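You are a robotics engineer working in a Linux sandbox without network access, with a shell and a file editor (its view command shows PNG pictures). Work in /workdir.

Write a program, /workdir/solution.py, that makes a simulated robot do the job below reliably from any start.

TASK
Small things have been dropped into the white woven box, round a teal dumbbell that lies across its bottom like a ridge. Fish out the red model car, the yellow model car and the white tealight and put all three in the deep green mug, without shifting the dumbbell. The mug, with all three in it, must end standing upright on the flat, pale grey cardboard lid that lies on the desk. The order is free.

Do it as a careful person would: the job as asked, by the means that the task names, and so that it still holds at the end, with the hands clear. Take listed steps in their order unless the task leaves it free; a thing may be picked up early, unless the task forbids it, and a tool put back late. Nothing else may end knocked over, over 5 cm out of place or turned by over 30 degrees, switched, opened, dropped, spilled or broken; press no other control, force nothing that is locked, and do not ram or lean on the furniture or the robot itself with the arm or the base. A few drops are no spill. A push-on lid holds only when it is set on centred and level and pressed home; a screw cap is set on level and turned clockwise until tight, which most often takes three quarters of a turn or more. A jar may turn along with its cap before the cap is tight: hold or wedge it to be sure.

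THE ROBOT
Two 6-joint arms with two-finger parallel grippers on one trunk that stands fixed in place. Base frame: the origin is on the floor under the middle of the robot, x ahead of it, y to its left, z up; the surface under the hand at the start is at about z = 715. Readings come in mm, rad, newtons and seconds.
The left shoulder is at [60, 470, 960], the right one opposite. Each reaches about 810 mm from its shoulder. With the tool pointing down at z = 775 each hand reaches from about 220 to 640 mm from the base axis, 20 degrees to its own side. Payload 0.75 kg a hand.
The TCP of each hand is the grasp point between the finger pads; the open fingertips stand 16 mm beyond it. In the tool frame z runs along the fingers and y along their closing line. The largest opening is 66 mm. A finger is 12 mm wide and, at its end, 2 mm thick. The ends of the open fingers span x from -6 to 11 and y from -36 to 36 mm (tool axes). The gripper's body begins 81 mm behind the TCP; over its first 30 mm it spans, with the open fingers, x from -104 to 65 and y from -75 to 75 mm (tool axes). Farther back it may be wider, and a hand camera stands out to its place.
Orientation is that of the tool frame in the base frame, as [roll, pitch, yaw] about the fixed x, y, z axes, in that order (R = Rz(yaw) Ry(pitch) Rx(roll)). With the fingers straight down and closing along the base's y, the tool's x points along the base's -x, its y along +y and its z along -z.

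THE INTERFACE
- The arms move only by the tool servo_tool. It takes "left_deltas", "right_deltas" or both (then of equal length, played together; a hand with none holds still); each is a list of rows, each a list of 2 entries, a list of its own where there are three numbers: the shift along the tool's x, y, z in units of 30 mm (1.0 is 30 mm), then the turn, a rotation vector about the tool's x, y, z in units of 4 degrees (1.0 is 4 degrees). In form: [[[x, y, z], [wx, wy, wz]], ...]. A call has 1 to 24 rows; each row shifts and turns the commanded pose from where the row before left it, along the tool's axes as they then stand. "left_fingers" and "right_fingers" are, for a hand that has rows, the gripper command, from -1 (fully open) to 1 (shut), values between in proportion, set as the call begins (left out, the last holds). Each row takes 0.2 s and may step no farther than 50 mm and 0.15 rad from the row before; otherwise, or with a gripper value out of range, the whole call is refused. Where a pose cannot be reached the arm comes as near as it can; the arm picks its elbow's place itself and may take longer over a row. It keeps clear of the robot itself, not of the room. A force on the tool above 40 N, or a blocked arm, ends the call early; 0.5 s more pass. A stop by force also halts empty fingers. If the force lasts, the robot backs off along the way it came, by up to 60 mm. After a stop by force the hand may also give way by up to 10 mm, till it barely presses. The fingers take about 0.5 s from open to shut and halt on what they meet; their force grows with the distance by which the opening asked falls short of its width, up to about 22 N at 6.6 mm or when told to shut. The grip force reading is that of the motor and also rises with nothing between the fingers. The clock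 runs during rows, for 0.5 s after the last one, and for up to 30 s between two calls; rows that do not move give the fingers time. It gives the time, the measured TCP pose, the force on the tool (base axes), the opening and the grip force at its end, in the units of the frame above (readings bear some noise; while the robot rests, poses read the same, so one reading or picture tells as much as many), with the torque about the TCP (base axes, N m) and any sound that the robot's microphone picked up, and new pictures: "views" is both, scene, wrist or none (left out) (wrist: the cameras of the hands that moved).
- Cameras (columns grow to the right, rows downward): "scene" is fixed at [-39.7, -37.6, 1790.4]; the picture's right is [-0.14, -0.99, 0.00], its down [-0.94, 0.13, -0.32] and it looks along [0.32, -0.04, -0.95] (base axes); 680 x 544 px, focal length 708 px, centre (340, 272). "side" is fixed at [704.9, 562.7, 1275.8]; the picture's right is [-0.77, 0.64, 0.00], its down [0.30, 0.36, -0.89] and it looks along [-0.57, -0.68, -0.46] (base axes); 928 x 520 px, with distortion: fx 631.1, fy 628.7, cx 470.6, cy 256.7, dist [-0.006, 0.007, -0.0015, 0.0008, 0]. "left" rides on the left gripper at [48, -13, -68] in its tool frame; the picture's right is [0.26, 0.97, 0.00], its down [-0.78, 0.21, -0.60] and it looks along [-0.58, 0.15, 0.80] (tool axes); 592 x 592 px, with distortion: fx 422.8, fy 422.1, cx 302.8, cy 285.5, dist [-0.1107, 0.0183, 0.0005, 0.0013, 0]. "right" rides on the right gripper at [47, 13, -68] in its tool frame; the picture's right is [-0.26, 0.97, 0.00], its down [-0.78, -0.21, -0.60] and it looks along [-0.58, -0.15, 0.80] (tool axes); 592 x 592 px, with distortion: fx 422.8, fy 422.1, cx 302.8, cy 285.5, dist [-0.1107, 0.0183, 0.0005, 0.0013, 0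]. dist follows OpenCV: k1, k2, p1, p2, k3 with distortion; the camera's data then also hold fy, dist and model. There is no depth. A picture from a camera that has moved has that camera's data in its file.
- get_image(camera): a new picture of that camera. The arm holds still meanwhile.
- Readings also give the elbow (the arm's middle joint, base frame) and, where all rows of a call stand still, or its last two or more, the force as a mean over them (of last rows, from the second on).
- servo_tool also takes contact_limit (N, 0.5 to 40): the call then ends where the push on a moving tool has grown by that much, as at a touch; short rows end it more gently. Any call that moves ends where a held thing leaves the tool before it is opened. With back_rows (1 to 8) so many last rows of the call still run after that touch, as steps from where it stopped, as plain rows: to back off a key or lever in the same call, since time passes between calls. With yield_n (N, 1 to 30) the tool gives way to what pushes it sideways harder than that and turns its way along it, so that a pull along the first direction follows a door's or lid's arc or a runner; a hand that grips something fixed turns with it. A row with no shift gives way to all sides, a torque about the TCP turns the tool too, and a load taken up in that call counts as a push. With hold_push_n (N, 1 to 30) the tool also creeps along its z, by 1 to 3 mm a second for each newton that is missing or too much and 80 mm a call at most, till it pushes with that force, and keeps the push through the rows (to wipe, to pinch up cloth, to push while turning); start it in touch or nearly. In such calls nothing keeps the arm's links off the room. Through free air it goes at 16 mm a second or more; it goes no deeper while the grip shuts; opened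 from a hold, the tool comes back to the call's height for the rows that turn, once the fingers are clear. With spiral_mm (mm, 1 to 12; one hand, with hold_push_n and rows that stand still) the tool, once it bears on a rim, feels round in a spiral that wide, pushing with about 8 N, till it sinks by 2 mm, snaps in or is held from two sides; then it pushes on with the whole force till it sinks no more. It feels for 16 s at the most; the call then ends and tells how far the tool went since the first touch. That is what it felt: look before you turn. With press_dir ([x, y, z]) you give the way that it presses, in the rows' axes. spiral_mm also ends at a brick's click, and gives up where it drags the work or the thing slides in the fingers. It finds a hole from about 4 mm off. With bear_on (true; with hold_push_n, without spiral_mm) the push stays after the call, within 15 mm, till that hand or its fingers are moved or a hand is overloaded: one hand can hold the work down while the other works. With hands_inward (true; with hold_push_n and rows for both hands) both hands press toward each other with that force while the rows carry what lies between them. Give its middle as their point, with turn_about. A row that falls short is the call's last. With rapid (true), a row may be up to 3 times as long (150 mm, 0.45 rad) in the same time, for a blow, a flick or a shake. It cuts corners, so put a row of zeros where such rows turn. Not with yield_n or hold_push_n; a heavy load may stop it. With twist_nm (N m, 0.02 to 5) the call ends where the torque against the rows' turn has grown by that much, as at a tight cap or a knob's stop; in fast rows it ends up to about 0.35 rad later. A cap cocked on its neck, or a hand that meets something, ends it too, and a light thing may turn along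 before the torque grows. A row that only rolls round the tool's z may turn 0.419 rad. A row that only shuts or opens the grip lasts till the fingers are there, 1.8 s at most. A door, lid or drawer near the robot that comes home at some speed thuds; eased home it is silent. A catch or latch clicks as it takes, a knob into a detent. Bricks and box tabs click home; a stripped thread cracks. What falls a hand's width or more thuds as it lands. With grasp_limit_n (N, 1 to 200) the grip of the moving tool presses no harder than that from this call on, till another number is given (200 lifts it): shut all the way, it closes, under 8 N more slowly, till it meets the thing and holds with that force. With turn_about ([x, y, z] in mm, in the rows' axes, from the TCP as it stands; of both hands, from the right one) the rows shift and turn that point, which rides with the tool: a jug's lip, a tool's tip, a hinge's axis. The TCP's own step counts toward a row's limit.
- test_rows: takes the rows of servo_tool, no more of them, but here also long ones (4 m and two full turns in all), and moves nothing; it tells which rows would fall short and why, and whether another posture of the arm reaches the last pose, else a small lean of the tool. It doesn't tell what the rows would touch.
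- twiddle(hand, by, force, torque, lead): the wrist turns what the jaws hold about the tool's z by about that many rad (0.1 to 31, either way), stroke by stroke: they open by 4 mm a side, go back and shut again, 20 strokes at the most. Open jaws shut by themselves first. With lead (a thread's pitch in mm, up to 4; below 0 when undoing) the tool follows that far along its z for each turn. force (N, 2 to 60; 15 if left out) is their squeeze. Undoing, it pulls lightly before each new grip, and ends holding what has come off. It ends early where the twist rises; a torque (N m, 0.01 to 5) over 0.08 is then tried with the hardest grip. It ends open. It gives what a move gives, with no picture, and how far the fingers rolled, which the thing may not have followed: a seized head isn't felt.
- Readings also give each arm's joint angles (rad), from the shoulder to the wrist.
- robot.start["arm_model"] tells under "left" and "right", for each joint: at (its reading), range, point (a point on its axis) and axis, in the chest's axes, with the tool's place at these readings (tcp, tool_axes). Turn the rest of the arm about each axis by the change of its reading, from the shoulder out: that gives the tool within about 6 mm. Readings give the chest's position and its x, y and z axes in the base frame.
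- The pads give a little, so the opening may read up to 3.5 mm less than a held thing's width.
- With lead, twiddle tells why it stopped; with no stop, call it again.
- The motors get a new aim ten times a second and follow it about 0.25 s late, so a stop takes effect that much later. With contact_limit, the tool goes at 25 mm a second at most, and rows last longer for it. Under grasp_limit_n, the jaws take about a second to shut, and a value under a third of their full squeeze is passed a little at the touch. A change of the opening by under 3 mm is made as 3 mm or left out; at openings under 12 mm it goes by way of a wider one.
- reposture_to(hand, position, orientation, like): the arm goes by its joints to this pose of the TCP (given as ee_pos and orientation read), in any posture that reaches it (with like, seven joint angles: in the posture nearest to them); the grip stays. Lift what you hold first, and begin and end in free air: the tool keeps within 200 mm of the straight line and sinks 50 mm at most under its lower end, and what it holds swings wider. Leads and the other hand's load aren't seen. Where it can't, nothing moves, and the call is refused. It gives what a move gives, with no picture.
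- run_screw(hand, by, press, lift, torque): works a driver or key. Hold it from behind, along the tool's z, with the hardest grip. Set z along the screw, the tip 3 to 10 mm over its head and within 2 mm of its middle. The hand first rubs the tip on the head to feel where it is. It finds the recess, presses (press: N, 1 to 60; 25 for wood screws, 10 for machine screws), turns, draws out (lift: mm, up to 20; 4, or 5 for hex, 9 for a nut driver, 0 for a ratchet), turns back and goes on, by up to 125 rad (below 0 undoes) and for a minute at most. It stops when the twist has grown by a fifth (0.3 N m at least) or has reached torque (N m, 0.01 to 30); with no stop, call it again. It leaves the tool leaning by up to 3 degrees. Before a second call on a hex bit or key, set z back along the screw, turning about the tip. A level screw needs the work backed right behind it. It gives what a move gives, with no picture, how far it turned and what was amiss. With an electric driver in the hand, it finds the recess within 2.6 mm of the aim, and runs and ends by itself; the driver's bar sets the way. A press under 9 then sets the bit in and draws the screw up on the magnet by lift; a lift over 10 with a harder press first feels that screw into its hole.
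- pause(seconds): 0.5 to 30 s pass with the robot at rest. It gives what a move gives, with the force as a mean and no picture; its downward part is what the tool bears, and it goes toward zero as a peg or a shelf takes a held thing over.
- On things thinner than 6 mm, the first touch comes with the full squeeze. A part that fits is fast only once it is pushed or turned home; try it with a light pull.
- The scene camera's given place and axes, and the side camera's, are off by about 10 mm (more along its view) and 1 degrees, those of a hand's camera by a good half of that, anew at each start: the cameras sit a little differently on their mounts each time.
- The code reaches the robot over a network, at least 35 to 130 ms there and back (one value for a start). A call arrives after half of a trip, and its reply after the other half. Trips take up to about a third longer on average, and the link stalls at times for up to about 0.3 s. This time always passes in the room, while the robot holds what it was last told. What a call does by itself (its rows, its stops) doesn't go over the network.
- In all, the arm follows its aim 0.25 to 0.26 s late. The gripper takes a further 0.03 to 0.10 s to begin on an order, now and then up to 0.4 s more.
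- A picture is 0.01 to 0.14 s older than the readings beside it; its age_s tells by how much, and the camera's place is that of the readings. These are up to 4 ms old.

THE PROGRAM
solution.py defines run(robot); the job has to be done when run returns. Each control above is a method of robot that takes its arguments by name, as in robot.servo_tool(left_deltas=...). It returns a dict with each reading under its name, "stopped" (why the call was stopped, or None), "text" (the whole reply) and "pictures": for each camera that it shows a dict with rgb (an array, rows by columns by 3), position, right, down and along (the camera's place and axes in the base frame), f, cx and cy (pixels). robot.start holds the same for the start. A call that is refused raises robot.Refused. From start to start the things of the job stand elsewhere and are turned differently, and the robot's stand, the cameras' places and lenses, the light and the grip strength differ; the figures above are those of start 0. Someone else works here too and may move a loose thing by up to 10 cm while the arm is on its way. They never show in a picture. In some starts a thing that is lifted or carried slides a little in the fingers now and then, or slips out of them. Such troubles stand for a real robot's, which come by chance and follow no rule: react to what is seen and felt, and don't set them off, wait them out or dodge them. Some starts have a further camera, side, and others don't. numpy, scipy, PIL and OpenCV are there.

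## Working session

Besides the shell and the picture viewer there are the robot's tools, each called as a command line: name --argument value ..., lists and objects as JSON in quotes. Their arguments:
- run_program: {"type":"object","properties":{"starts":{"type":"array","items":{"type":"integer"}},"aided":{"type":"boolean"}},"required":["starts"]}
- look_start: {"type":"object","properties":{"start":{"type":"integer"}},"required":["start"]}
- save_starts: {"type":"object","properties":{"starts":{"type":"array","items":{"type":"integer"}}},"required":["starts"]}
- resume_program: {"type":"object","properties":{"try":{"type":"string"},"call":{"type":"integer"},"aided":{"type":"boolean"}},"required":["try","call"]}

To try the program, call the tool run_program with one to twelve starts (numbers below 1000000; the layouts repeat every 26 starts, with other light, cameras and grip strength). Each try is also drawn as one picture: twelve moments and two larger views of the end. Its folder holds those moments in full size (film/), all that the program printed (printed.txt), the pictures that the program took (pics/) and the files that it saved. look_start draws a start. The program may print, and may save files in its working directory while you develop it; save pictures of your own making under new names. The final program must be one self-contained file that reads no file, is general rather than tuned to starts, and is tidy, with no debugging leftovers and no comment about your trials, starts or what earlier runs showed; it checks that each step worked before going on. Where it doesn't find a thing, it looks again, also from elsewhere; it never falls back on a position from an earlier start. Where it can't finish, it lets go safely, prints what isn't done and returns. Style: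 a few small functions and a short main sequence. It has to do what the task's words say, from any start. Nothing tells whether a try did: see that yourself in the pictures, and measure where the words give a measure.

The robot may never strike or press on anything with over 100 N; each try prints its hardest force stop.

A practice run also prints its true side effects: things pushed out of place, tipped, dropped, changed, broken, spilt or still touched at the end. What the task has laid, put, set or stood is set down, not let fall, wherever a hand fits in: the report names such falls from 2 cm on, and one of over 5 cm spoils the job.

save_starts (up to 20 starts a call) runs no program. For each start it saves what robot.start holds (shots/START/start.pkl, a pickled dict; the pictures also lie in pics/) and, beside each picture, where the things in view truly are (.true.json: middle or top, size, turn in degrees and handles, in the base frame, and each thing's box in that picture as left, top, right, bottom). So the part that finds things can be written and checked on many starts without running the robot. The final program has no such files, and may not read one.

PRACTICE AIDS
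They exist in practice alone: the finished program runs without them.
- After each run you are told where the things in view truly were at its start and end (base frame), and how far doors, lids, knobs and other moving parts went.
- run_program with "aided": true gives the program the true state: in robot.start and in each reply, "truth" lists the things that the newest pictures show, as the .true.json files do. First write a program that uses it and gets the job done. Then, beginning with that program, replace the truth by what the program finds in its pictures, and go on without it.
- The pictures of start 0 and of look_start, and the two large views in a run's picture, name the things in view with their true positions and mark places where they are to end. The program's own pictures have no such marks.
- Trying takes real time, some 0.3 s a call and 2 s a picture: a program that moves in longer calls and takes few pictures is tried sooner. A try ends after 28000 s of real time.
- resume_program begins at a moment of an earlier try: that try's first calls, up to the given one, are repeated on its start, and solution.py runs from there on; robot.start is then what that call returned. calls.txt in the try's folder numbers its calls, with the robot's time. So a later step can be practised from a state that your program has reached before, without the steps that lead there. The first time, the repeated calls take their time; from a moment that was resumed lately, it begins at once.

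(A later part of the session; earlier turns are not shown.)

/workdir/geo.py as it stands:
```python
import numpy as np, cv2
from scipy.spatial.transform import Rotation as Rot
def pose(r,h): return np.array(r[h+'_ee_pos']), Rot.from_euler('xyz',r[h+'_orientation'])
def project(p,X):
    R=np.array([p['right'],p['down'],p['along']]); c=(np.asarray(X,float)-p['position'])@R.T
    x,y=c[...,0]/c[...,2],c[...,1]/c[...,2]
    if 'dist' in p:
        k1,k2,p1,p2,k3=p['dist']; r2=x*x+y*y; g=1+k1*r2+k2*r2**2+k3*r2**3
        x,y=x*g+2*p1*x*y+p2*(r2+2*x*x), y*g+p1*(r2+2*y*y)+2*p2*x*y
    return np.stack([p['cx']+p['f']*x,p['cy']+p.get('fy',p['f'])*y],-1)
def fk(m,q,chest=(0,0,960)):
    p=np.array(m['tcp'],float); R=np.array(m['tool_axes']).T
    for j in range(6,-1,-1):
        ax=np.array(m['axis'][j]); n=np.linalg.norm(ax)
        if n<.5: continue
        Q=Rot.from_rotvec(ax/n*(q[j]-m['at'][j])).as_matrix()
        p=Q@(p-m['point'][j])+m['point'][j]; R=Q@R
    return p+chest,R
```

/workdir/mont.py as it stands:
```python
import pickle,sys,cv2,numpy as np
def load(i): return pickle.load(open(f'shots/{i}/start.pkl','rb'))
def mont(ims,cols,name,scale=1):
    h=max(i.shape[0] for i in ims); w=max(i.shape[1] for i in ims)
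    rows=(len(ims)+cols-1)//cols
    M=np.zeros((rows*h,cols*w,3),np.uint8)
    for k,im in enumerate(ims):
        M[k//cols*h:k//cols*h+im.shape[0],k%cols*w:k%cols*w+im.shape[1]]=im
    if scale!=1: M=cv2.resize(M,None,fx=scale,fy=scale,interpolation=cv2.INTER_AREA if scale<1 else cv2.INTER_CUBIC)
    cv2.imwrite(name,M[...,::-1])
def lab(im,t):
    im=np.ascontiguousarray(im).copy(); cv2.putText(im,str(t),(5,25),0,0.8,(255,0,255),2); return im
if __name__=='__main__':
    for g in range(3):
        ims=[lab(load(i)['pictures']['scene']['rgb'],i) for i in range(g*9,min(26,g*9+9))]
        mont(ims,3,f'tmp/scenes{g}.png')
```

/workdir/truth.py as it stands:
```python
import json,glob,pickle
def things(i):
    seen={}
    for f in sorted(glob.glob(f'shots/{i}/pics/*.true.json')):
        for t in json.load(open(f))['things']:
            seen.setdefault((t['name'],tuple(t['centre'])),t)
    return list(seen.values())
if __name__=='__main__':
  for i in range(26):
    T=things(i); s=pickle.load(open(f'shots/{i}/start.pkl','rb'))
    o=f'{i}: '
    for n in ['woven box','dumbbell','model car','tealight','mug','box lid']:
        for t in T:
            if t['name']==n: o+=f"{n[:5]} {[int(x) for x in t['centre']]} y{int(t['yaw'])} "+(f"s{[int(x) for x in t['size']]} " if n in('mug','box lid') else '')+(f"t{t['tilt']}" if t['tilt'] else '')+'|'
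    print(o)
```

```bash
cd /workdir; python -c "
import pickle,numpy as np
from mont import *
s=load(0)
print(s.keys()); print(s['arm_model']['left']); print(s['arm_model']['right']); print({k:v for k,v in s['pictures']['left'].items() if k!='rgb'})
ims=[]
for st in (0,4,8):
    log=pickle.load(open(f'runs/006_start{st}/log.pkl','rb'))
    for k in (1,3,12,22): ims.append(lab(log[k]['pic']['rgb'],f'{st}.{k}'))
mont(ims,4,'tmp/m.png',0.7)
"; python truth.py
```

```text
dict_keys(['stopped', 'text', 'time_s', 'left_ee_pos', 'left_orientation', 'left_wrist_force', 'left_torque', 'left_gripper_width', 'left_grasp_force', 'left_joint angles', 'left_elbow', 'right_ee_pos', 'right_orientation', 'right_wrist_force', 'right_torque', 'right_gripper_width', 'right_grasp_force', 'right_joint angles', 'right_elbow', 'chest position', 'chest axes', 'pictures', 'arm_model'])
{'at': [0.91298, 0.32847, 0.0, 1.25192, 0.00035, 1.57394, 0.91036], 'range': [[-3.05433, 3.05433], [-1.81514, 1.22173], [0.0, 0.0], [0.03491, 3.10669], [-3.05433, 3.05433], [-1.8326, 2.19911], [-3.05433, 3.05433]], 'point': [[60.0, 470.0, -48.0], [60.0, 470.0, 0.0], [60.0, 470.0, 0.0], [153.6, 348.8, 264.7], [275.9, 190.5, 262.8], [337.0, 111.4, 261.8], [336.2, 112.5, 157.1]], 'axis': [[0.0, 0.0, -1.0], [0.7913, 0.6114, 0.0], [0.0, 0.0, 0.0], [0.7913, 0.6114, 0.0], [-0.6114, 0.7913, 0.0097], [0.7913, 0.6114, -0.0004], [0.0082, -0.01, 0.9999]], 'slides': [False, False, False, False, False, False, False], 'tcp': [335.5, 113.4, 62.1], 'tool_axes': [[-1.0, 0.0018, 0.0074], [0.0019, 0.9999, 0.0099], [-0.0074, 0.01, -0.9999]]}
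{'at': [0.51208, 0.16162, 0.0, 1.40167, -0.00157, 1.58877, 0.51068], 'range': [[-3.05433, 3.05433], [-1.81514, 1.22173], [0.0, 0.0], [0.03491, 3.10669], [-3.05433, 3.05433], [-1.8326, 2.19911], [-3.05433, 3.05433]], 'point': [[60.0, -470.0, -48.1], [60.0, -470.0, 0.0], [60.0, -470.0, 0.0], [153.3, -417.5, 286.5], [327.7, -319.6, 288.0], [414.8, -270.6, 288.7], [414.0, -271.2, 184.0]], 'axis': [[0.0, 0.0, 1.0], [-0.49, 0.8717, 0.0], [0.0, 0.0, 0.0], [-0.49, 0.8717, 0.0], [0.8717, 0.49, 0.0074], [-0.49, 0.8717, -0.0016], [-0.0083, -0.0065, -0.9999]], 'slides': [False, False, False, False, False, False, False], 'tcp': [413.2, -271.9, 89.0], 'tool_axes': [[-1.0, -0.0006, 0.0075], [-0.0007, 1.0, -0.0065], [-0.0075, -0.0065, -1.0]]}
{'position': array([ 288.8,   99. , 1090.9]), 'right': array([-0.2542,  0.9671,  0.0116]), 'down': array([0.7803, 0.198 , 0.5933]), 'along': array([ 0.5714,  0.1599, -0.8049]), 'f': 422.8, 'cx': 302.8, 'cy': 285.5, 'fy': 422.1, 'dist': array([-0.1107,  0.0183,  0.0005,  0.0013,  0.    ]), 'model': 'radial', 'age_s': 0.037}
0: woven [330, 150, 782] y-90 |dumbb [330, 150, 756] y0 |model [330, 230, 738] y-90 |model [290, 70, 738] y-90 |teali [370, 70, 731] y-90 |mug [268, -151, 762] y-110 s[116, 78, 95] |box l [302, -384, 721] y-11 s[172, 202, 13] |
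1: woven [330, 150, 782] y-90 |dumbb [330, 150, 756] y0 |model [330, 230, 738] y-90 |model [290, 70, 738] y-90 |teali [370, 70, 731] y-90 |mug [300, -102, 762] y122 s[116, 78, 95] |box l [274, -300, 721] y174 s[172, 202, 13] |
2: woven [380, 150, 782] y-90 |dumbb [380, 150, 756] y0 |model [380, 230, 738] y-90 |model [340, 70, 738] y-90 |teali [420, 70, 731] y-90 |mug [355, -79, 762] y150 s[116, 78, 95] |box l [385, -249, 721] y88 s[172, 202, 13] |
3: woven [380, 150, 782] y-90 |dumbb [380, 150, 756] y0 |model [380, 230, 738] y-90 |model [340, 70, 738] y-90 |teali [420, 70, 731] y-90 |mug [369, -99, 762] y173 s[116, 78, 95] |box l [374, -371, 721] y103 s[172, 202, 13] |
4: woven [380, 150, 782] y-90 |dumbb [380, 150, 756] y0 |model [380, 230, 738] y-90 |model [340, 70, 738] y-90 |teali [420, 70, 731] y-90 |mug [320, -162, 762] y-91 s[116, 78, 95] |box l [364, -353, 721] y94 s[172, 202, 13] |
5: woven [430, 200, 782] y-90 |dumbb [430, 200, 756] y0 |model [430, 280, 738] y-90 |model [390, 120, 738] y-90 |teali [470, 120, 731] y-90 |mug [377, -32, 762] y-62 s[116, 78, 95] |box l [412, -284, 721] y154 s[172, 202, 13] |
6: woven [380, 100, 782] y-90 |dumbb [380, 100, 756] y0 |model [380, 180, 738] y-90 |model [340, 20, 738] y-90 |teali [420, 20, 731] y-90 |mug [296, -134, 762] y-68 s[116, 78, 95] |box l [347, -413, 721] y90 s[172, 202, 13] |
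7: woven [380, 100, 782] y-90 |dumbb [380, 100, 756] y0 |model [380, 180, 738] y-90 |model [340, 20, 738] y-90 |teali [420, 20, 731] y-90 |mug [396, -146, 762] y39 s[116, 78, 95] |box l [358, -377, 721] y-145 s[172, 202, 13] |
8: woven [430, 150, 782] y-90 |dumbb [430, 150, 756] y0 |model [430, 230, 738] y-90 |model [390, 70, 738] y-90 |teali [470, 70, 731] y-90 |mug [349, -132, 762] y-76 s[116, 78, 95] |box l [413, -311, 721] y85 s[172, 202, 13] |
9: woven [380, 200, 782] y-90 |dumbb [380, 200, 756] y0 |model [380, 280, 738] y-90 |model [340, 120, 738] y-90 |teali [420, 120, 731] y-90 |mug [410, -52, 762] y-65 s[116, 78, 95] |box l [369, -302, 721] y-27 s[172, 202, 13] |
10: woven [380, 150, 782] y-90 |dumbb [380, 150, 756] y0 |model [380, 230, 738] y-90 |model [340, 70, 738] y-90 |teali [420, 70, 731] y-90 |mug [306, -180, 762] y-86 s[116, 78, 95] |box l [335, -391, 721] y-75 s[172, 202, 13] |
11: woven [380, 100, 782] y-90 |dumbb [380, 100, 756] y0 |model [380, 180, 738] y-90 |model [340, 20, 738] y-90 |teali [420, 20, 731] y-90 |mug [326, -141, 762] y-120 s[116, 78, 95] |box l [354, -328, 721] y90 s[172, 202, 13] |
12: woven [330, 150, 782] y-90 |dumbb [330, 150, 756] y0 |model [330, 230, 738] y-90 |model [290, 70, 738] y-90 |teali [370, 70, 731] y-90 |mug [358, -107, 762] y12 s[116, 78, 95] |box l [315, -416, 721] y118 s[172, 202, 13] |
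13: woven [380, 150, 782] y-90 |dumbb [380, 150, 756] y0 |model [380, 230, 738] y-90 |model [340, 70, 738] y-90 |teali [420, 70, 731] y-90 |mug [308, -104, 762] y-94 s[116, 78, 95] |box l [362, -370, 721] y-102 s[172, 202, 13] |
14: woven [380, 200, 782] y-90 |dumbb [380, 200, 756] y0 |model [380, 280, 738] y-90 |model [340, 120, 738] y-90 |teali [420, 120, 731] y-90 |mug [318, -16, 762] y-175 s[116, 78, 95] |box l [331, -236, 721] y-5 s[172, 202, 13] |
15: woven [380, 250, 782] y-90 |dumbb [380, 250, 756] y0 |model [380, 330, 738] y-90 |model [340, 170, 738] y-90 |teali [420, 170, 731] y-90 |mug [317, -1, 762] y27 s[116, 78, 95] |box l [333, -296, 721] y-143 s[172, 202, 13] |
16: woven [430, 200, 782] y-90 |dumbb [430, 200, 756] y0 |model [430, 280, 738] y-90 |model [390, 120, 738] y-90 |teali [470, 120, 731] y-90 |mug [369, -40, 762] y22 s[116, 78, 95] |box l [411, -359, 721] y32 s[172, 202, 13] |
17: woven [330, 100, 782] y-90 |dumbb [330, 100, 756] y0 |model [330, 180, 738] y-90 |model [290, 20, 738] y-90 |teali [370, 20, 731] y-90 |mug [331, -155, 762] y0 s[116, 78, 95] |box l [317, -377, 721] y141 s[172, 202, 13] |
18: woven [380, 150, 782] y-90 |dumbb [380, 150, 756] y0 |model [380, 230, 738] y-90 |model [340, 70, 738] y-90 |teali [420, 70, 731] y-90 |mug [300, -103, 762] y-146 s[116, 78, 95] |box l [349, -415, 721] y122 s[172, 202, 13] |
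19: woven [380, 150, 782] y-90 |dumbb [380, 150, 756] y0 |model [380, 230, 738] y-90 |model [340, 70, 738] y-90 |teali [420, 70, 731] y-90 |mug [401, -84, 762] y-155 s[116, 78, 95] |box l [330, -285, 721] y2 s[172, 202, 13] |
20: woven [430, 150, 782] y-90 |dumbb [430, 150, 756] y0 |model [430, 230, 738] y-90 |model [390, 70, 738] y-90 |teali [470, 70, 731] y-90 |mug [468, -75, 762] y-13 s[116, 78, 95] |box l [423, -358, 721] y91 s[172, 202, 13] |
21: woven [380, 150, 782] y-90 |dumbb [380, 150, 756] y0 |model [380, 230, 738] y-90 |model [340, 70, 738] y-90 |teali [420, 70, 731] y-90 |mug [418, -111, 762] y-160 s[116, 78, 95] |box l [335, -367, 721] y72 s[172, 202, 13] |
22: woven [380, 200, 782] y-90 |dumbb [380, 200, 756] y0 |model [380, 280, 738] y-90 |model [340, 120, 738] y-90 |teali [420, 120, 731] y-90 |mug [335, -70, 762] y-24 s[116, 78, 95] |box l [334, -308, 721] y-51 s[172, 202, 13] |
23: woven [380, 100, 782] y-90 |dumbb [380, 100, 756] y0 |model [380, 180, 738] y-90 |model [340, 20, 738] y-90 |teali [420, 20, 731] y-90 |mug [300, -129, 762] y94 s[116, 78, 95] |box l [335, -352, 721] y-21 s[172, 202, 13] |
24: woven [330, 150, 782] y-90 |dumbb [330, 150, 756] y0 |model [330, 230, 738] y-90 |model [290, 70, 738] y-90 |teali [370, 70, 731] y-90 |mug [323, -59, 762] y6 s[116, 78, 95] |box l [323, -398, 721] y90 s[172, 202, 13] |
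25: woven [380, 100, 782] y-90 |dumbb [380, 100, 756] y0 |model [380, 180, 738] y-90 |model [340, 20, 738] y-90 |teali [420, 20, 731] y-90 |mug [364, -153, 762] y-106 s[116, 78, 95] |box l [373, -405, 721] y-15 s[172, 202, 13] |
```

View /workdir/tmp/m.png

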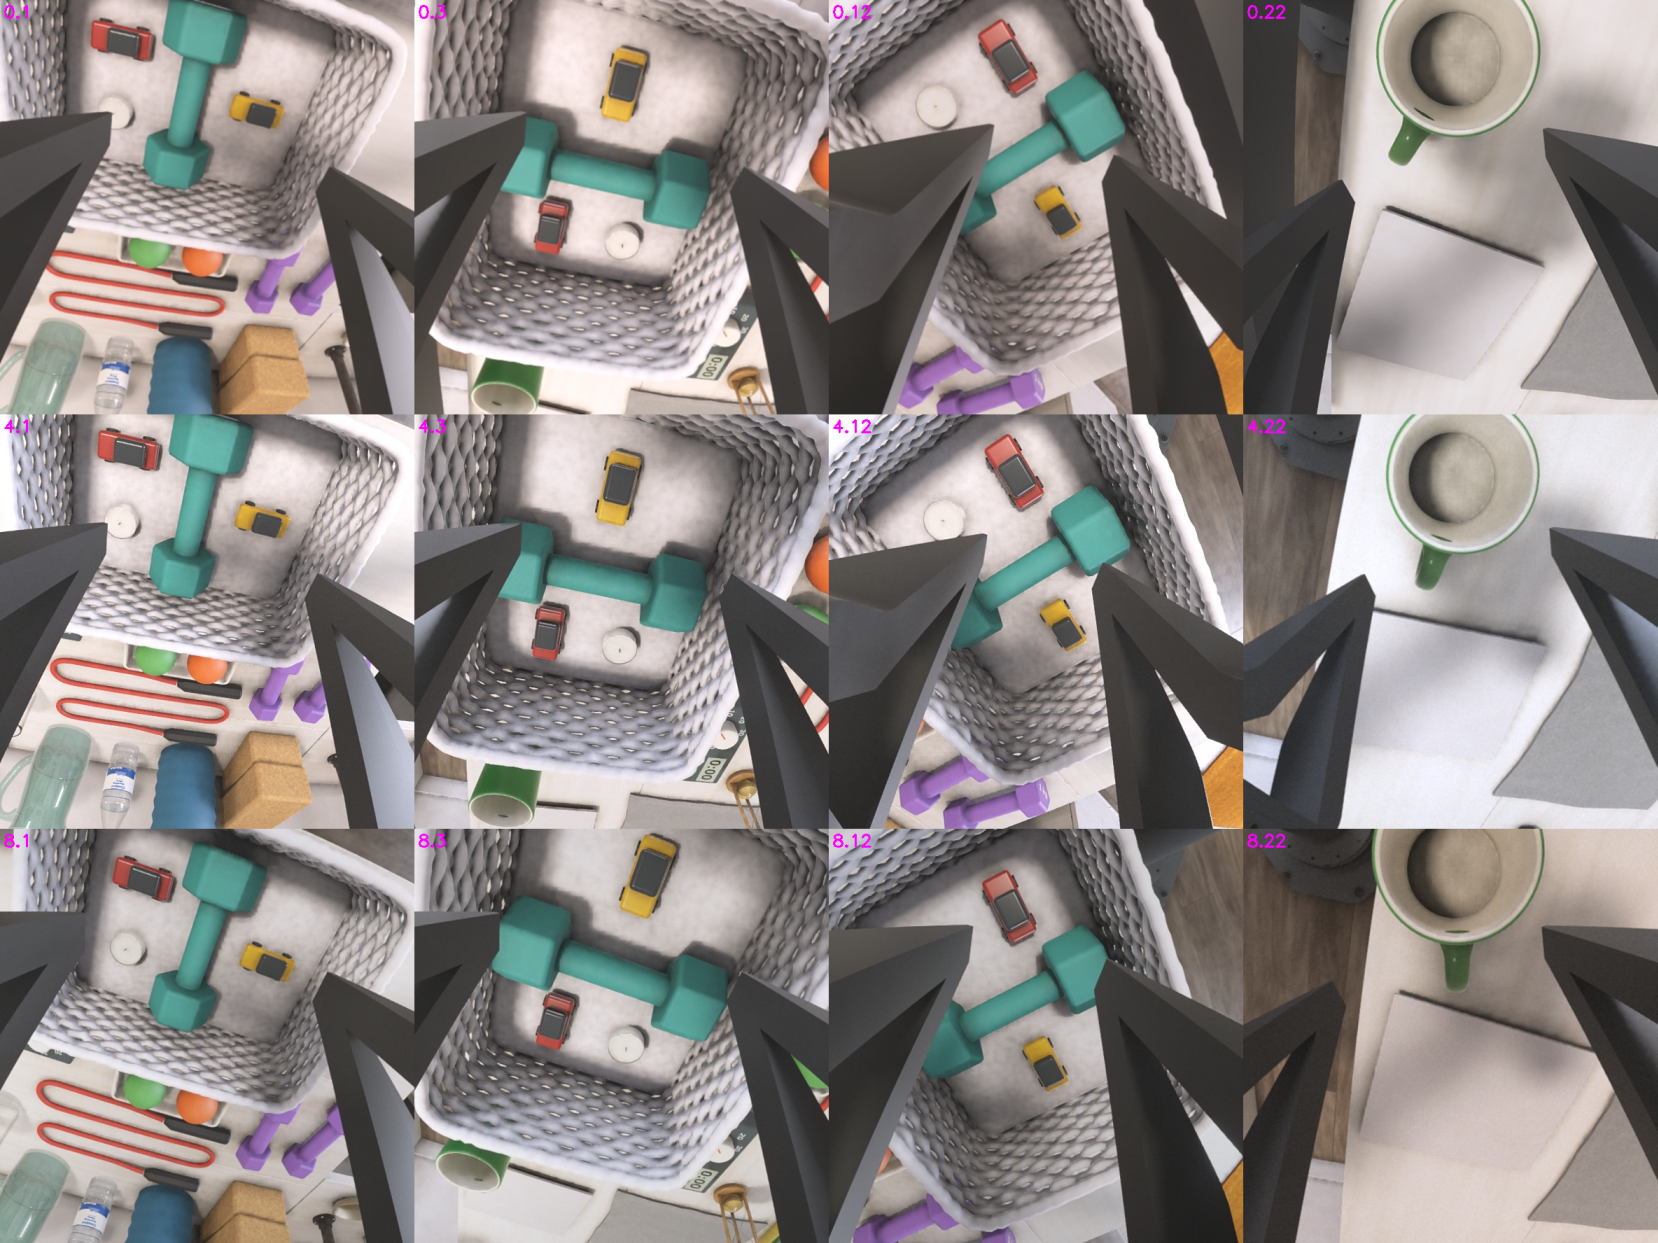

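View /workdir/tmp/scenes0.png

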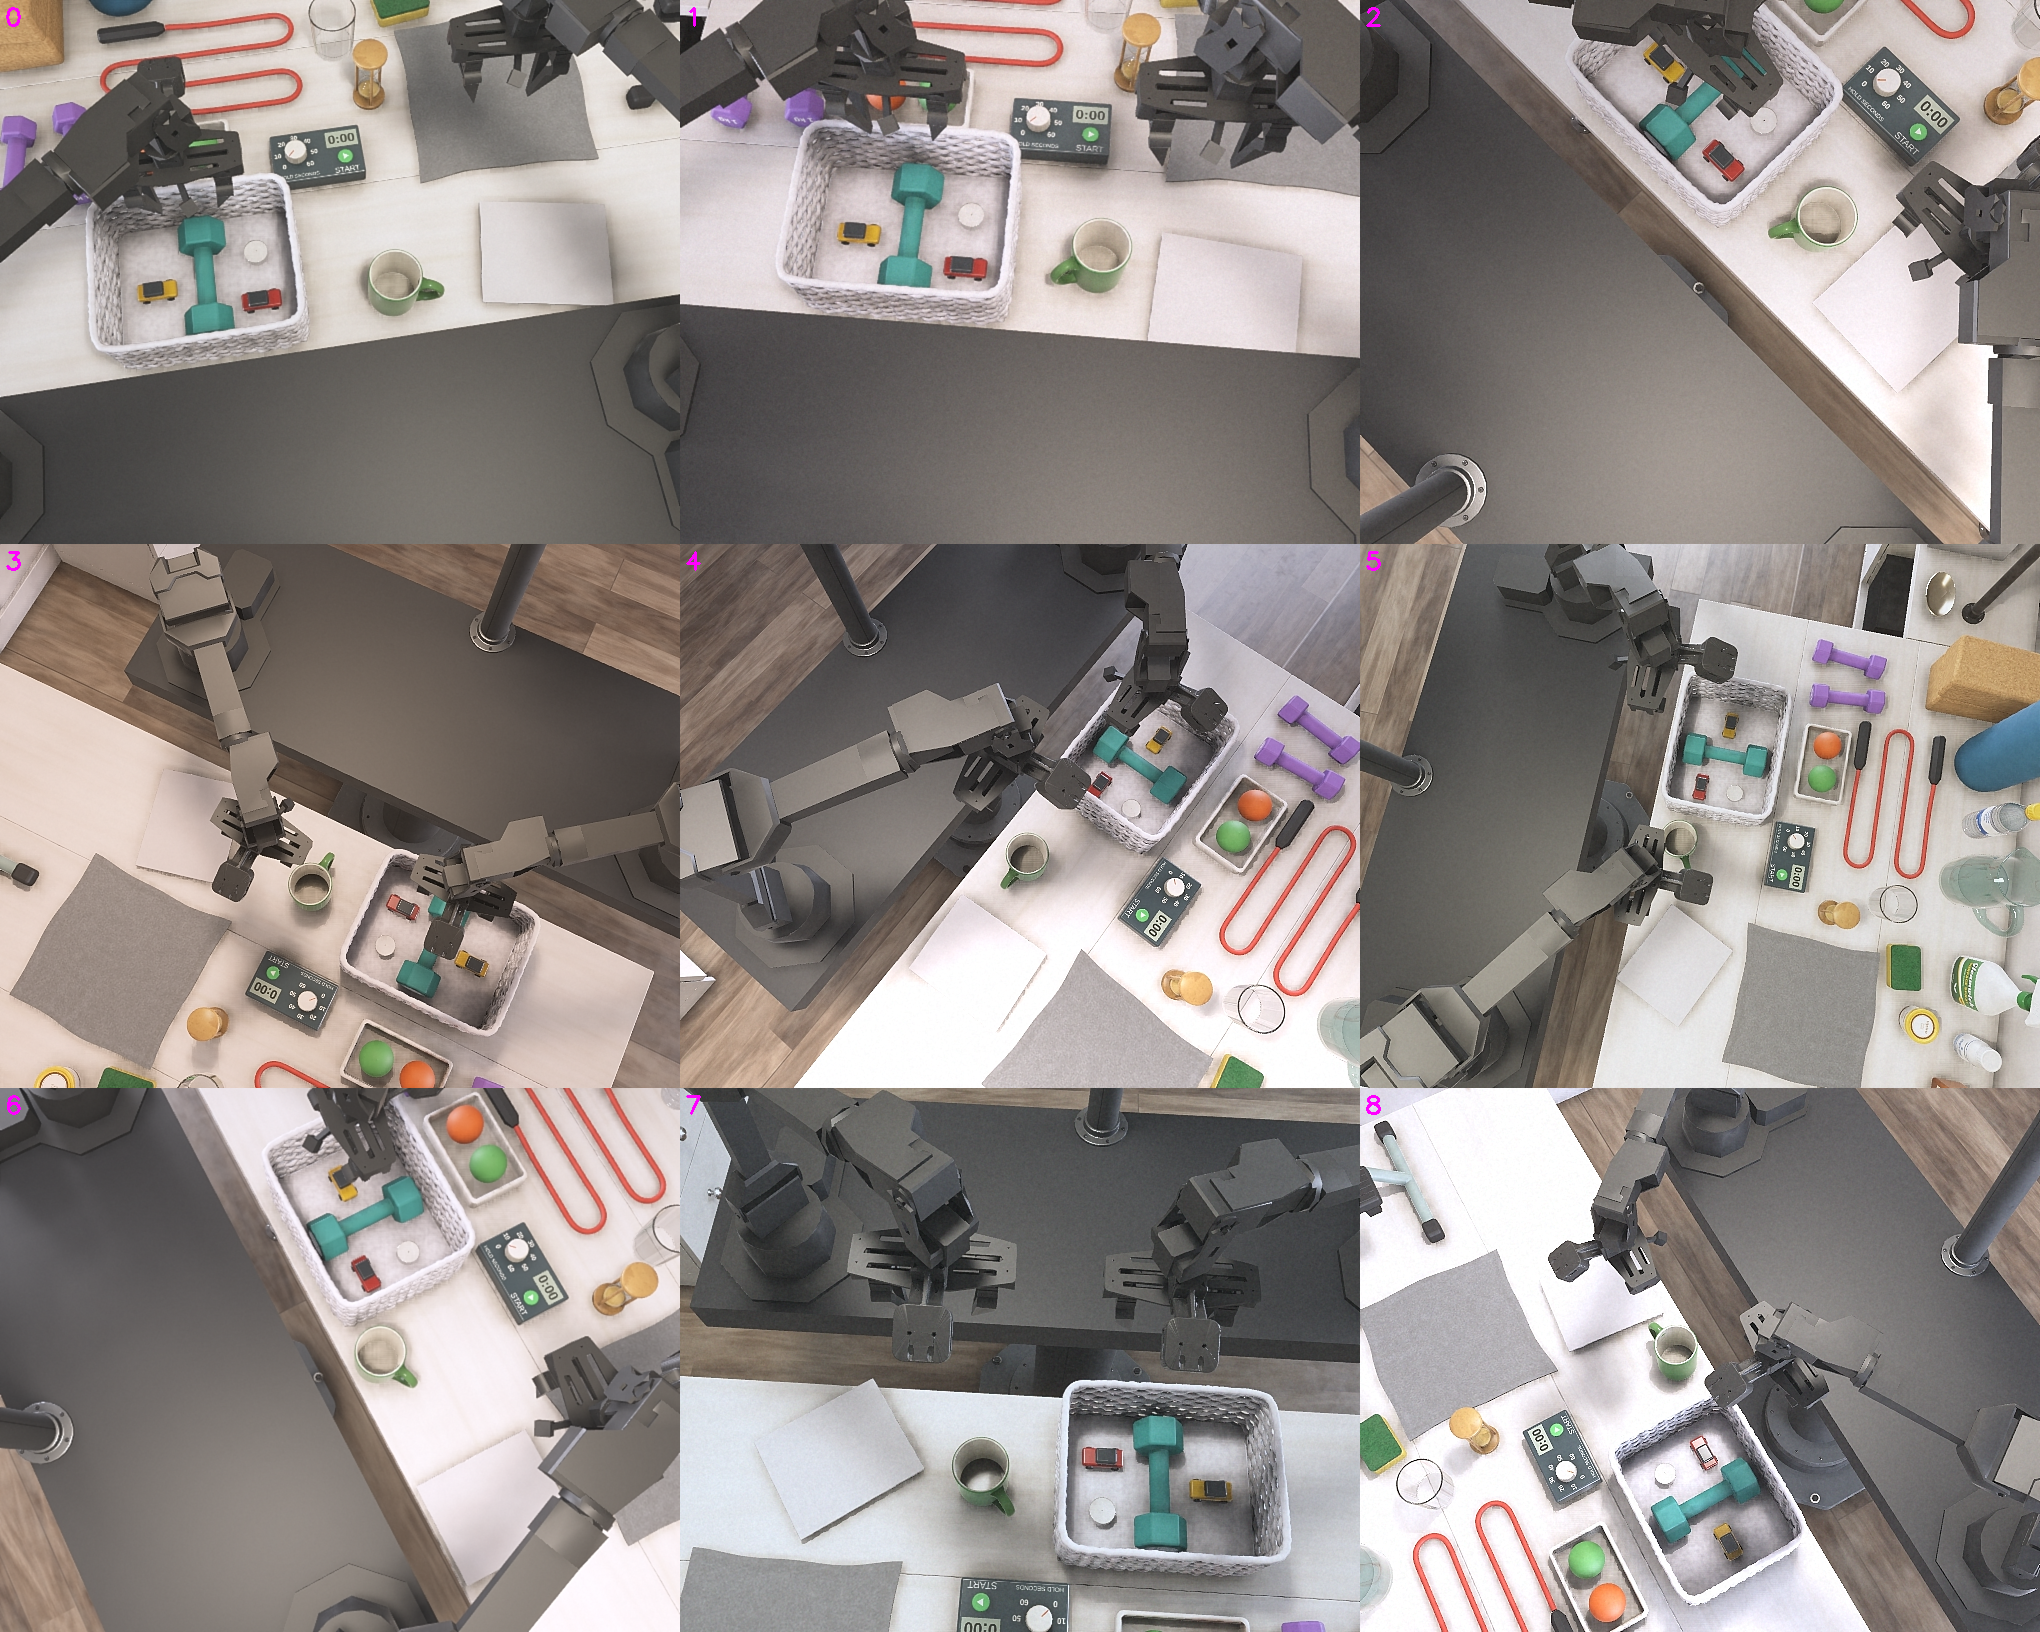

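```bash
cd /workdir; ls runs/006_start0 runs/006_start0/pics | head -30; python -c "
import pickle,numpy as np
from geo import *
np.set_printoptions(precision=1,suppress=True,linewidth=200)
log=pickle.load(open('runs/006_start0/log.pkl','rb'))
for k,l in enumerate(log):
    h=l['cam']
    if h=='scene': continue
    p,R=pose(l['r'],h); z=R.apply([0,0,1]); x=R.apply([1,0,0])
    print(k,l['tag'],h,p,'lean',np.degrees(np.arctan2(-z[:2],-z[2])),'yaw %.0f'%np.degrees(np.arctan2(-x[1],-x[0])),l['r'][h+'_gripper_width'])
print(log[1]['truth'][:3])
"; cat runs/007_start15/printed.txt; cat runs/007_start15/say.txt | head -60
```

```text
runs/006_start0:
calls.txt
film
film.png
log.pkl
out.pkl
pics
printed.txt
say.txt
solution.py

runs/006_start0/pics:
000_left.json
000_left.png
000_right.json
000_right.png
000_scene.json
000_scene.png
000_side.json
000_side.png
004_scene.json
004_scene.png
006_left.json
006_left.png
008_left.json
008_left.png
011_left.json
011_left.png
013_left.json
013_left.png
1 cal left [ 268.6  153.  1004.3] lean [-0.3  0.5] yaw -0 66.0
2 cal left [308.9 153.3 933.1] lean [9.5 0.1] yaw 0 66.0
3 cal left [329.6 208.1 943.7] lean [  0.8 -10.5] yaw -90 66.0
4 cal left [329.4 152.9 953.8] lean [ -0.1 -19. ] yaw -90 66.0
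5 cal left [370.5 186.9 940.3] lean [ -9.3 -10.8] yaw -135 66.0
6 cal left [385.6 151.9 953.7] lean [-10.2  -0.1] yaw -180 66.0
7 cal left [329.6 189.3 894. ] lean [ 0.7 -0.7] yaw -91 66.0
8 cal left [328.  112.6 949.2] lean [0.3 9.8] yaw 90 66.0
9 cal left [330.3 108.  905. ] lean [-0.3 19.8] yaw 89 66.0
10 cal left [299.1 111.1 954.6] lean [ 9.7 10.5] yaw 45 66.0
11 fin left [299.2 110.8 954.9] lean [ 9.8 10.4] yaw 45 49.9
12 fin left [299.6 110.7 955. ] lean [ 9.7 10.4] yaw 45 36.0
13 fin left [299.8 110.5 955.2] lean [ 9.7 10.4] yaw 45 19.9
14 fin left [299.9 110.3 955.2] lean [ 9.7 10.4] yaw 45 7.9
15 tea left [354.1 100.4 857. ] lean [-8.6 15.8] yaw 89 55.6
16 tea left [363.2  83.1 791.1] lean [-8. 15.] yaw 89 55.6
17 tea left [372.5  67.  744.7] lean [-8.5 15.8] yaw 89 55.9
18 tea left [372.7  66.1 743.9] lean [-9.  16.2] yaw 88 36.9
19 held left [347.9 113.  909.1] lean [-7.3 14.3] yaw 89 36.9
20 cal right [ 273.  -177.6  901.5] lean [-0.2  0.2] yaw -0 66.0
21 cal right [ 274.  -173.9  894.9] lean [ 0.2 -8.7] yaw 60 66.0
22 cal right [ 275.7 -173.2  887.4] lean [ -0.8 -10.3] yaw -59 66.0
23 cal right [ 271.5 -176.8  893. ] lean [  0.  -18.8] yaw 121 66.0
24 cal right [ 272.5 -384.1  945.1] lean [10.8  0. ] yaw 1 66.0
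25 cal right [ 276.2 -383.5  903.5] lean [-0.2  9.8] yaw 89 66.0
26 fin right [ 275.2 -383.8  902.3] lean [-0.3  9.8] yaw 90 49.9
27 fin right [ 275.  -383.8  902.2] lean [-0.3  9.8] yaw 90 36.0
28 fin right [ 275.  -383.7  902.2] lean [-0.3  9.8] yaw 90 19.9
29 fin right [ 274.8 -383.7  902.2] lean [-0.3  9.8] yaw 90 7.9
[{'name': 'model car', 'centre': [330.0, 230.0, 738.0], 'size': [62.0, 28.0, 22.0], 'yaw': -90.0, 'tilt': 0, 'foot_top_z': [727.0, 749.0]}, {'name': 'mug', 'centre': [268.0, -151.0, 762.0], 'size': [116.0, 78.0, 95.0], 'yaw': -110.0, 'tilt': 0, 'foot_top_z': [715.0, 810.0], 'handles': [[250.0, -201.0, 770.0]]}, {'name': 'model car', 'centre': [290.0, 70.0, 738.0], 'size': [62.0, 28.0, 22.0], 'yaw': -90.0, 'tilt': 0, 'foot_top_z': [727.0, 749.0]}]
[300.0, -11.0, 826.0] 17 -> [305.0, -15.0, 741.0] 90 [300.1  -9.6   0. ]
[299.0, -9.0, 810.0] 48 -> [293.0, -8.0, 751.0] 37 [300.1  -9.6   0. ]
[301.0, -11.0, 812.0] 125 -> [294.0, -8.0, 751.0] 36 [300.1  -9.6   0. ]
82.9 -12; 86.6 -13; 89.1 -14; 92.4 -12; 95.6 -13; 98.8 -13; 100.9 -16; 102.3 -20; 104.3 -22; 106.9 -21; 109.9 -22; 113.8 -21; 117.1 -21; 120.1 -22; [395.0, 252.0, 782.0]
113.6 -2; 114.9 -7; 119.1 -8; 121.9 -7; 124.3 -8; 127.3 -8; 128.1 -12; 128.3 -13; 131.1 -14; 133.3 -13; 138.6 -12; 138.6 -14; 144.1 -13; 145.1 -14; [394.0, 268.0, 782.0]
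right cmd [ 250. -550. 1000.] err [-0.4  1.9 -5.5] [ 1.1  0.1 -0. ] F [-6.2, 2.6, -1.4] w 66.1 0.0 None 4.0
left cmd [380. 250. 950.] err [ 3.7 -2.3  5.3] [-0.3 -0.7 -0.2] F [1.7, -2.1, 5.7] w 66.1 0.1 None 5.4
left go [402.4 213.9 905.3] err [-0.2 -0.2 -0.6] 2 None
left cmd [398.8 214.  897.9] err [ 2.6 -1.   6.1] [-0.4 -0.5 -0.2] F [5.2, -2.1, 5.4] w 52.1 0.1 None 11.2
left go [414.8 182.9 790. ] err [ 0.1  0.2 -0.2] 1 None
left go [420. 170. 742.] err [0.1 0.  0.2] 1 None
left cmd [421.3 167.  739.5] err [-0.3  1.   3.3] [-0.1 -0.2 -0.1] F [-8.2, 7.2, 5.2] w 36.9 30.0 None 18.1
left cmd [421.3 167.  739.5] err [-0.2  0.9  3.3] [-0.1 -0.4 -0.1] F [-6.5, 7.1, 4.8] w 36.9 30.3 None 18.8
left go [402.4 213.9 905.3] err [ 2.4 -0.8  4. ] 3 None
left cmd [380. 150. 930.] err [-0.3  2.6  1.9] [-0.1  0.1  0.6] F [-13.7, 13.6, -4.4] w 36.9 30.1 None 27.1
left go [300.1  -9.6 900. ] err [ 0.9 -0.3  1.1] 1 None
left go [299.1  -4.5 859.1] err [-0.7  0.3  1.1] 3 None
left go [298.5  -4.8 834.2] err [ 0.5 -0.7  0.9] 1 None
left cmd [297.8  -4.1 830.3] err [ 1.2 -0.8  2.7] [-0.3 -0.7 -0.1] F [3.3, -6.7, 4.9] w 44.8 0.1 None 38.6
left cmd [297.8  -4.1 830.3] err [ 1.1 -0.7  2.4] [-0.3 -0.7 -0.1] F [2.5, -6.0, 4.8] w 44.8 0.0 None 39.4
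left go [300.1  -9.6 900. ] err [-0.5  0.6 -0.8] 1 None
left go [280.1  30.4 900. ] err [ 0.4 -0.7 -0.3] 2 None
left cmd [380. 250. 950.] err [-0.7 -1.9 -4.8] [ 0.6  0.9 -0.8] F [14.4, -10.6, 1.1] w 44.8 0.0 None 46.7
left go [380.  266.3 899.6] err [-0.2  1.1 -1.3] 3 None
left cmd [380.2 269.3 896.2] err [-0.1 -1.6  2.2] [-0.6 -0.6  0.1] F [-4.6, 4.8, 0.7] w 52.1 0.0 None 54.3
left go [380.  311.3 788.4] err [ 0.3 -1.   0. ] 1 None
left go [380. 330. 742.] err [ 0.2 -0.4 -0.7] 2 None
left cmd [376.3 335.6 737.1] err [ 3.2 -4.9  3.8] [-0.5 -0.7 -0.2] F [-1.4, -0.2, 4.5] w 27.0 29.5 None 61.5
left cmd [376.3 335.6 737.1] err [ 3.1 -4.8  3.8] [-0.5 -0.7 -0.2] F [-1.6, -0.5, 4.8] w 27.0 30.0 None 62.3
left go [380.  266.3 899.6] err [ 0.5 -0.5  0.8] 2 None
left cmd [380. 150. 930.] err [ 0.1  3.1 -4.6] [ 0.6  0.4 -0.4] F [-0.4, 0.7, 0.5] w 27.0 29.3 None 69.0
left go [300.1  -9.6 900. ] err [-0.5  0.3 -2.4] 3 None
left go [299.7  -7.9 851.6] err [ 0.   0.5 -0.3] 1 None
left go [299.8  -7.  813.3] err [-0.9  0.3 -2.2] 3 None
left cmd [296.6  -5.9 811.8] err [ 1.1  0.9 -1.6] [ 0.2 -0.   0.1] F [-4.9, 8.6, 1.3] w 35.0 0.0 None 83.6
left cmd [296.6  -5.9 811.8] err [ 1.1  0.9 -1.6] [ 0.3 -0.1  0.1] F [-3.6, 6.7, 2.0] w 35.0 0.1 None 84.4
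left go [300.1  -9.6 900. ] err [-0.2 -2.   2.1] 3 None
left go [280.1  30.4 900. ] err [0.3 1.3 0.3] 0 None
left cmd [380. 250. 950.] err [ 0.1 -1.8 -7.8] [ 0.6  1.1 -0.6] F [14.9, -10.5, 0.6] w 35.0 0.2 None 93.3
left go [366.2 222.3 901.6] err [ 0.4 -1.   0.7] 0 None
left cmd [366.2 222.3 901.6] err [ 0.4 -0.8  0.2] [-0.2 -0.1 -0.8] F [5.3, -3.2, 3.4] w 52.1 0.1 None 97.8
left go [347.7 185.4 788.9] err [0.8 0.1 0.8] 1 None
left go [340. 170. 742.] err [ 0.9 -0.4  0.3] 1 None
left cmd [341.6 166.8 740.6] err [-0.   1.5  1.8] [-0.1  0.  -0.3] F [-11.1, 7.8, 5.8] w 30.8 30.0 None 104.6
left cmd [341.6 166.8 740.6] err [0.2 1.2 1.8] [-0.1  0.  -0.3] F [-9.0, 7.5, 4.4] w 30.8 30.3 None 105.4
left go [366.2 222.3 901.6] err [ 0.5 -0.   3. ] 3 None
left cmd [380. 150. 930.] err [-1.6  3.3 -1.2] [0.1 0.4 0.3] F [-10.6, 10.3, -2.5] w 29.3 29.4 None 114.3
left go [300.1  -9.6 900. ] err [-0.1 -1.   0.8] 1 None
left go [303.1 -15.2 891.8] err [-0.1 -0.2  0. ] 2 None
left go [303.1 -16.  854.8] err [ 0.5  0.  -0.4] 2 None
left cmd [301.4 -14.7 848.7] err [ 1.5 -1.2  4.2] [-0.  -0.4  0.3] F [-1.2, 3.4, 3.4] w 36.9 0.0 None 124.6
left cmd [301.4 -14.7 848.7] err [ 1.4 -1.1  4. ] [-0.  -0.4  0.3] F [-0.8, 3.4, 4.1] w 36.9 0.0 None 125.4
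left go [300.1  -9.6 900. ] err [ 0.  -0.3 -0.8] 2 None
left go [280.1  30.4 900. ] err [0.2 0.8 0.1] 1 None
left cmd [380. 250. 950.] err [-1.5 -2.3 -6.4] [ 0.4  1.  -0.7] F [14.6, -9.3, 2.6] w 36.9 0.1 None 133.4
left cmd [380. 250. 950.] err [-1.8 -1.5 -6.7] [ 0.4  1.  -0.5] F [9.9, -6.6, -2.3] w 0.0 23.3 None 134.4
left go [380.  292.5 950. ] err [-1.3  0.3  0.1] 2 None
left go [460. 335. 790.] err [-0.1 -0.4 -0.2] 1 None
left go [460. 335. 790.] err [-3.7  1.4 -2.4] 3 None
left go [380.  292.5 950. ] err [-1.2 -0.2  0.2] 2 None
left go [380. 305. 950.] err [-0.8  0.3 -0.2] 1 None
left go [380. 360. 790.] err [-3.1  3.  -2.3] 3 None
left go [380. 360. 790.] err [-0.9  0.3 -0.7] 0 None
left go [380. 305. 950.] err [0.4 0.1 1.5] 3 None
```

```bash
cd /workdir; df -h . | tail -1; head -c 1500 runs/007_start15/calls.txt; python -c "
from mont import *
np.set_printoptions(precision=0,suppress=True,linewidth=200)
P=np.array([np.r_[load(i)['left_ee_pos'],load(i)['right_ee_pos'],load(i)['arm_model']['left']['point'][1],load(i)['chest position']] for i in range(26)])
print(P.min(0),P.max(0))
"; cat runs/007_start15/pics/000_left.json
```

```text
/dev/vda        252G  1.9G   80G   3% /
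1 4.0 s servo_tool
2 5.4 s servo_tool
3 8.8 s servo_tool
4 9.6 s servo_tool
5 10.3 s servo_tool
6 10.4 s get_image
7 11.2 s servo_tool
8 13.6 s servo_tool
9 14.3 s servo_tool
10 15.7 s servo_tool
11 16.5 s servo_tool
12 16.5 s get_image
13 18.1 s servo_tool
14 18.8 s servo_tool
15 20.6 s servo_tool
16 21.4 s servo_tool
17 22.2 s servo_tool
18 22.9 s servo_tool
19 23.7 s servo_tool
20 27.1 s servo_tool
21 29.7 s servo_tool
22 30.4 s servo_tool
23 30.5 s get_image
24 32.1 s servo_tool
25 32.9 s servo_tool
26 33.6 s servo_tool
27 34.4 s servo_tool
28 35.2 s servo_tool
29 35.3 s get_image
30 36.5 s servo_tool
31 37.2 s servo_tool
32 37.3 s get_image
33 38.6 s servo_tool
34 39.4 s servo_tool
35 40.6 s servo_tool
36 41.3 s servo_tool
37 42.5 s servo_tool
38 43.3 s servo_tool
39 44.1 s servo_tool
40 44.1 s get_image
41 46.7 s servo_tool
42 50.1 s servo_tool
43 50.9 s servo_tool
44 51.6 s servo_tool
45 52.4 s servo_tool
46 53.2 s servo_tool
47 53.3 s get_image
48 54.3 s servo_tool
49 56.5 s servo_tool
50 57.2 s servo_tool
51 58.4 s servo_tool
52 59.2 s servo_tool
53 60.0 s servo_tool
54 60.0 s get_image
55 61.5 s servo_tool
56 62.3 s servo_tool
57 64.1 s servo_tool
58 64.9 s servo_tool
59 65.7 s servo_tool
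60 69.0 s servo_tool
61 71.8 s servo_tool
62 72.6 s servo_tool
63 73.4 s servo_tool
64 74.1 s servo_tool
65 74.9 s servo_tool
66 75.0 s get_image
67 76.6 s servo_tool
68 77.4 s servo_tool
69 77.4 s get_image
70 78.8 s servo_tool
71 79.6 s servo_tool
72 80.4 s servo_tool
73 81.2 s s[ 275.   55.  994.  263. -312.  995.   60.  470.    0.   -0.   -0.  960.] [ 388.  274. 1118.  428.  -55. 1126.   60.  470.    0.    0.    0.  960.]
{"position": [314.0, 196.6, 1119.9], "right": [-0.2566, 0.9665, 0.0116], "down": [0.7803, 0.2, 0.5926], "along": [0.5704, 0.1611, -0.8055], "f": 422.8, "cx": 302.8, "cy": 285.5, "fy": 422.1, "dist": [-0.1107, 0.0183, 0.0005, 0.0013, 0], "model": "radial", "age_s": 0.035}
```

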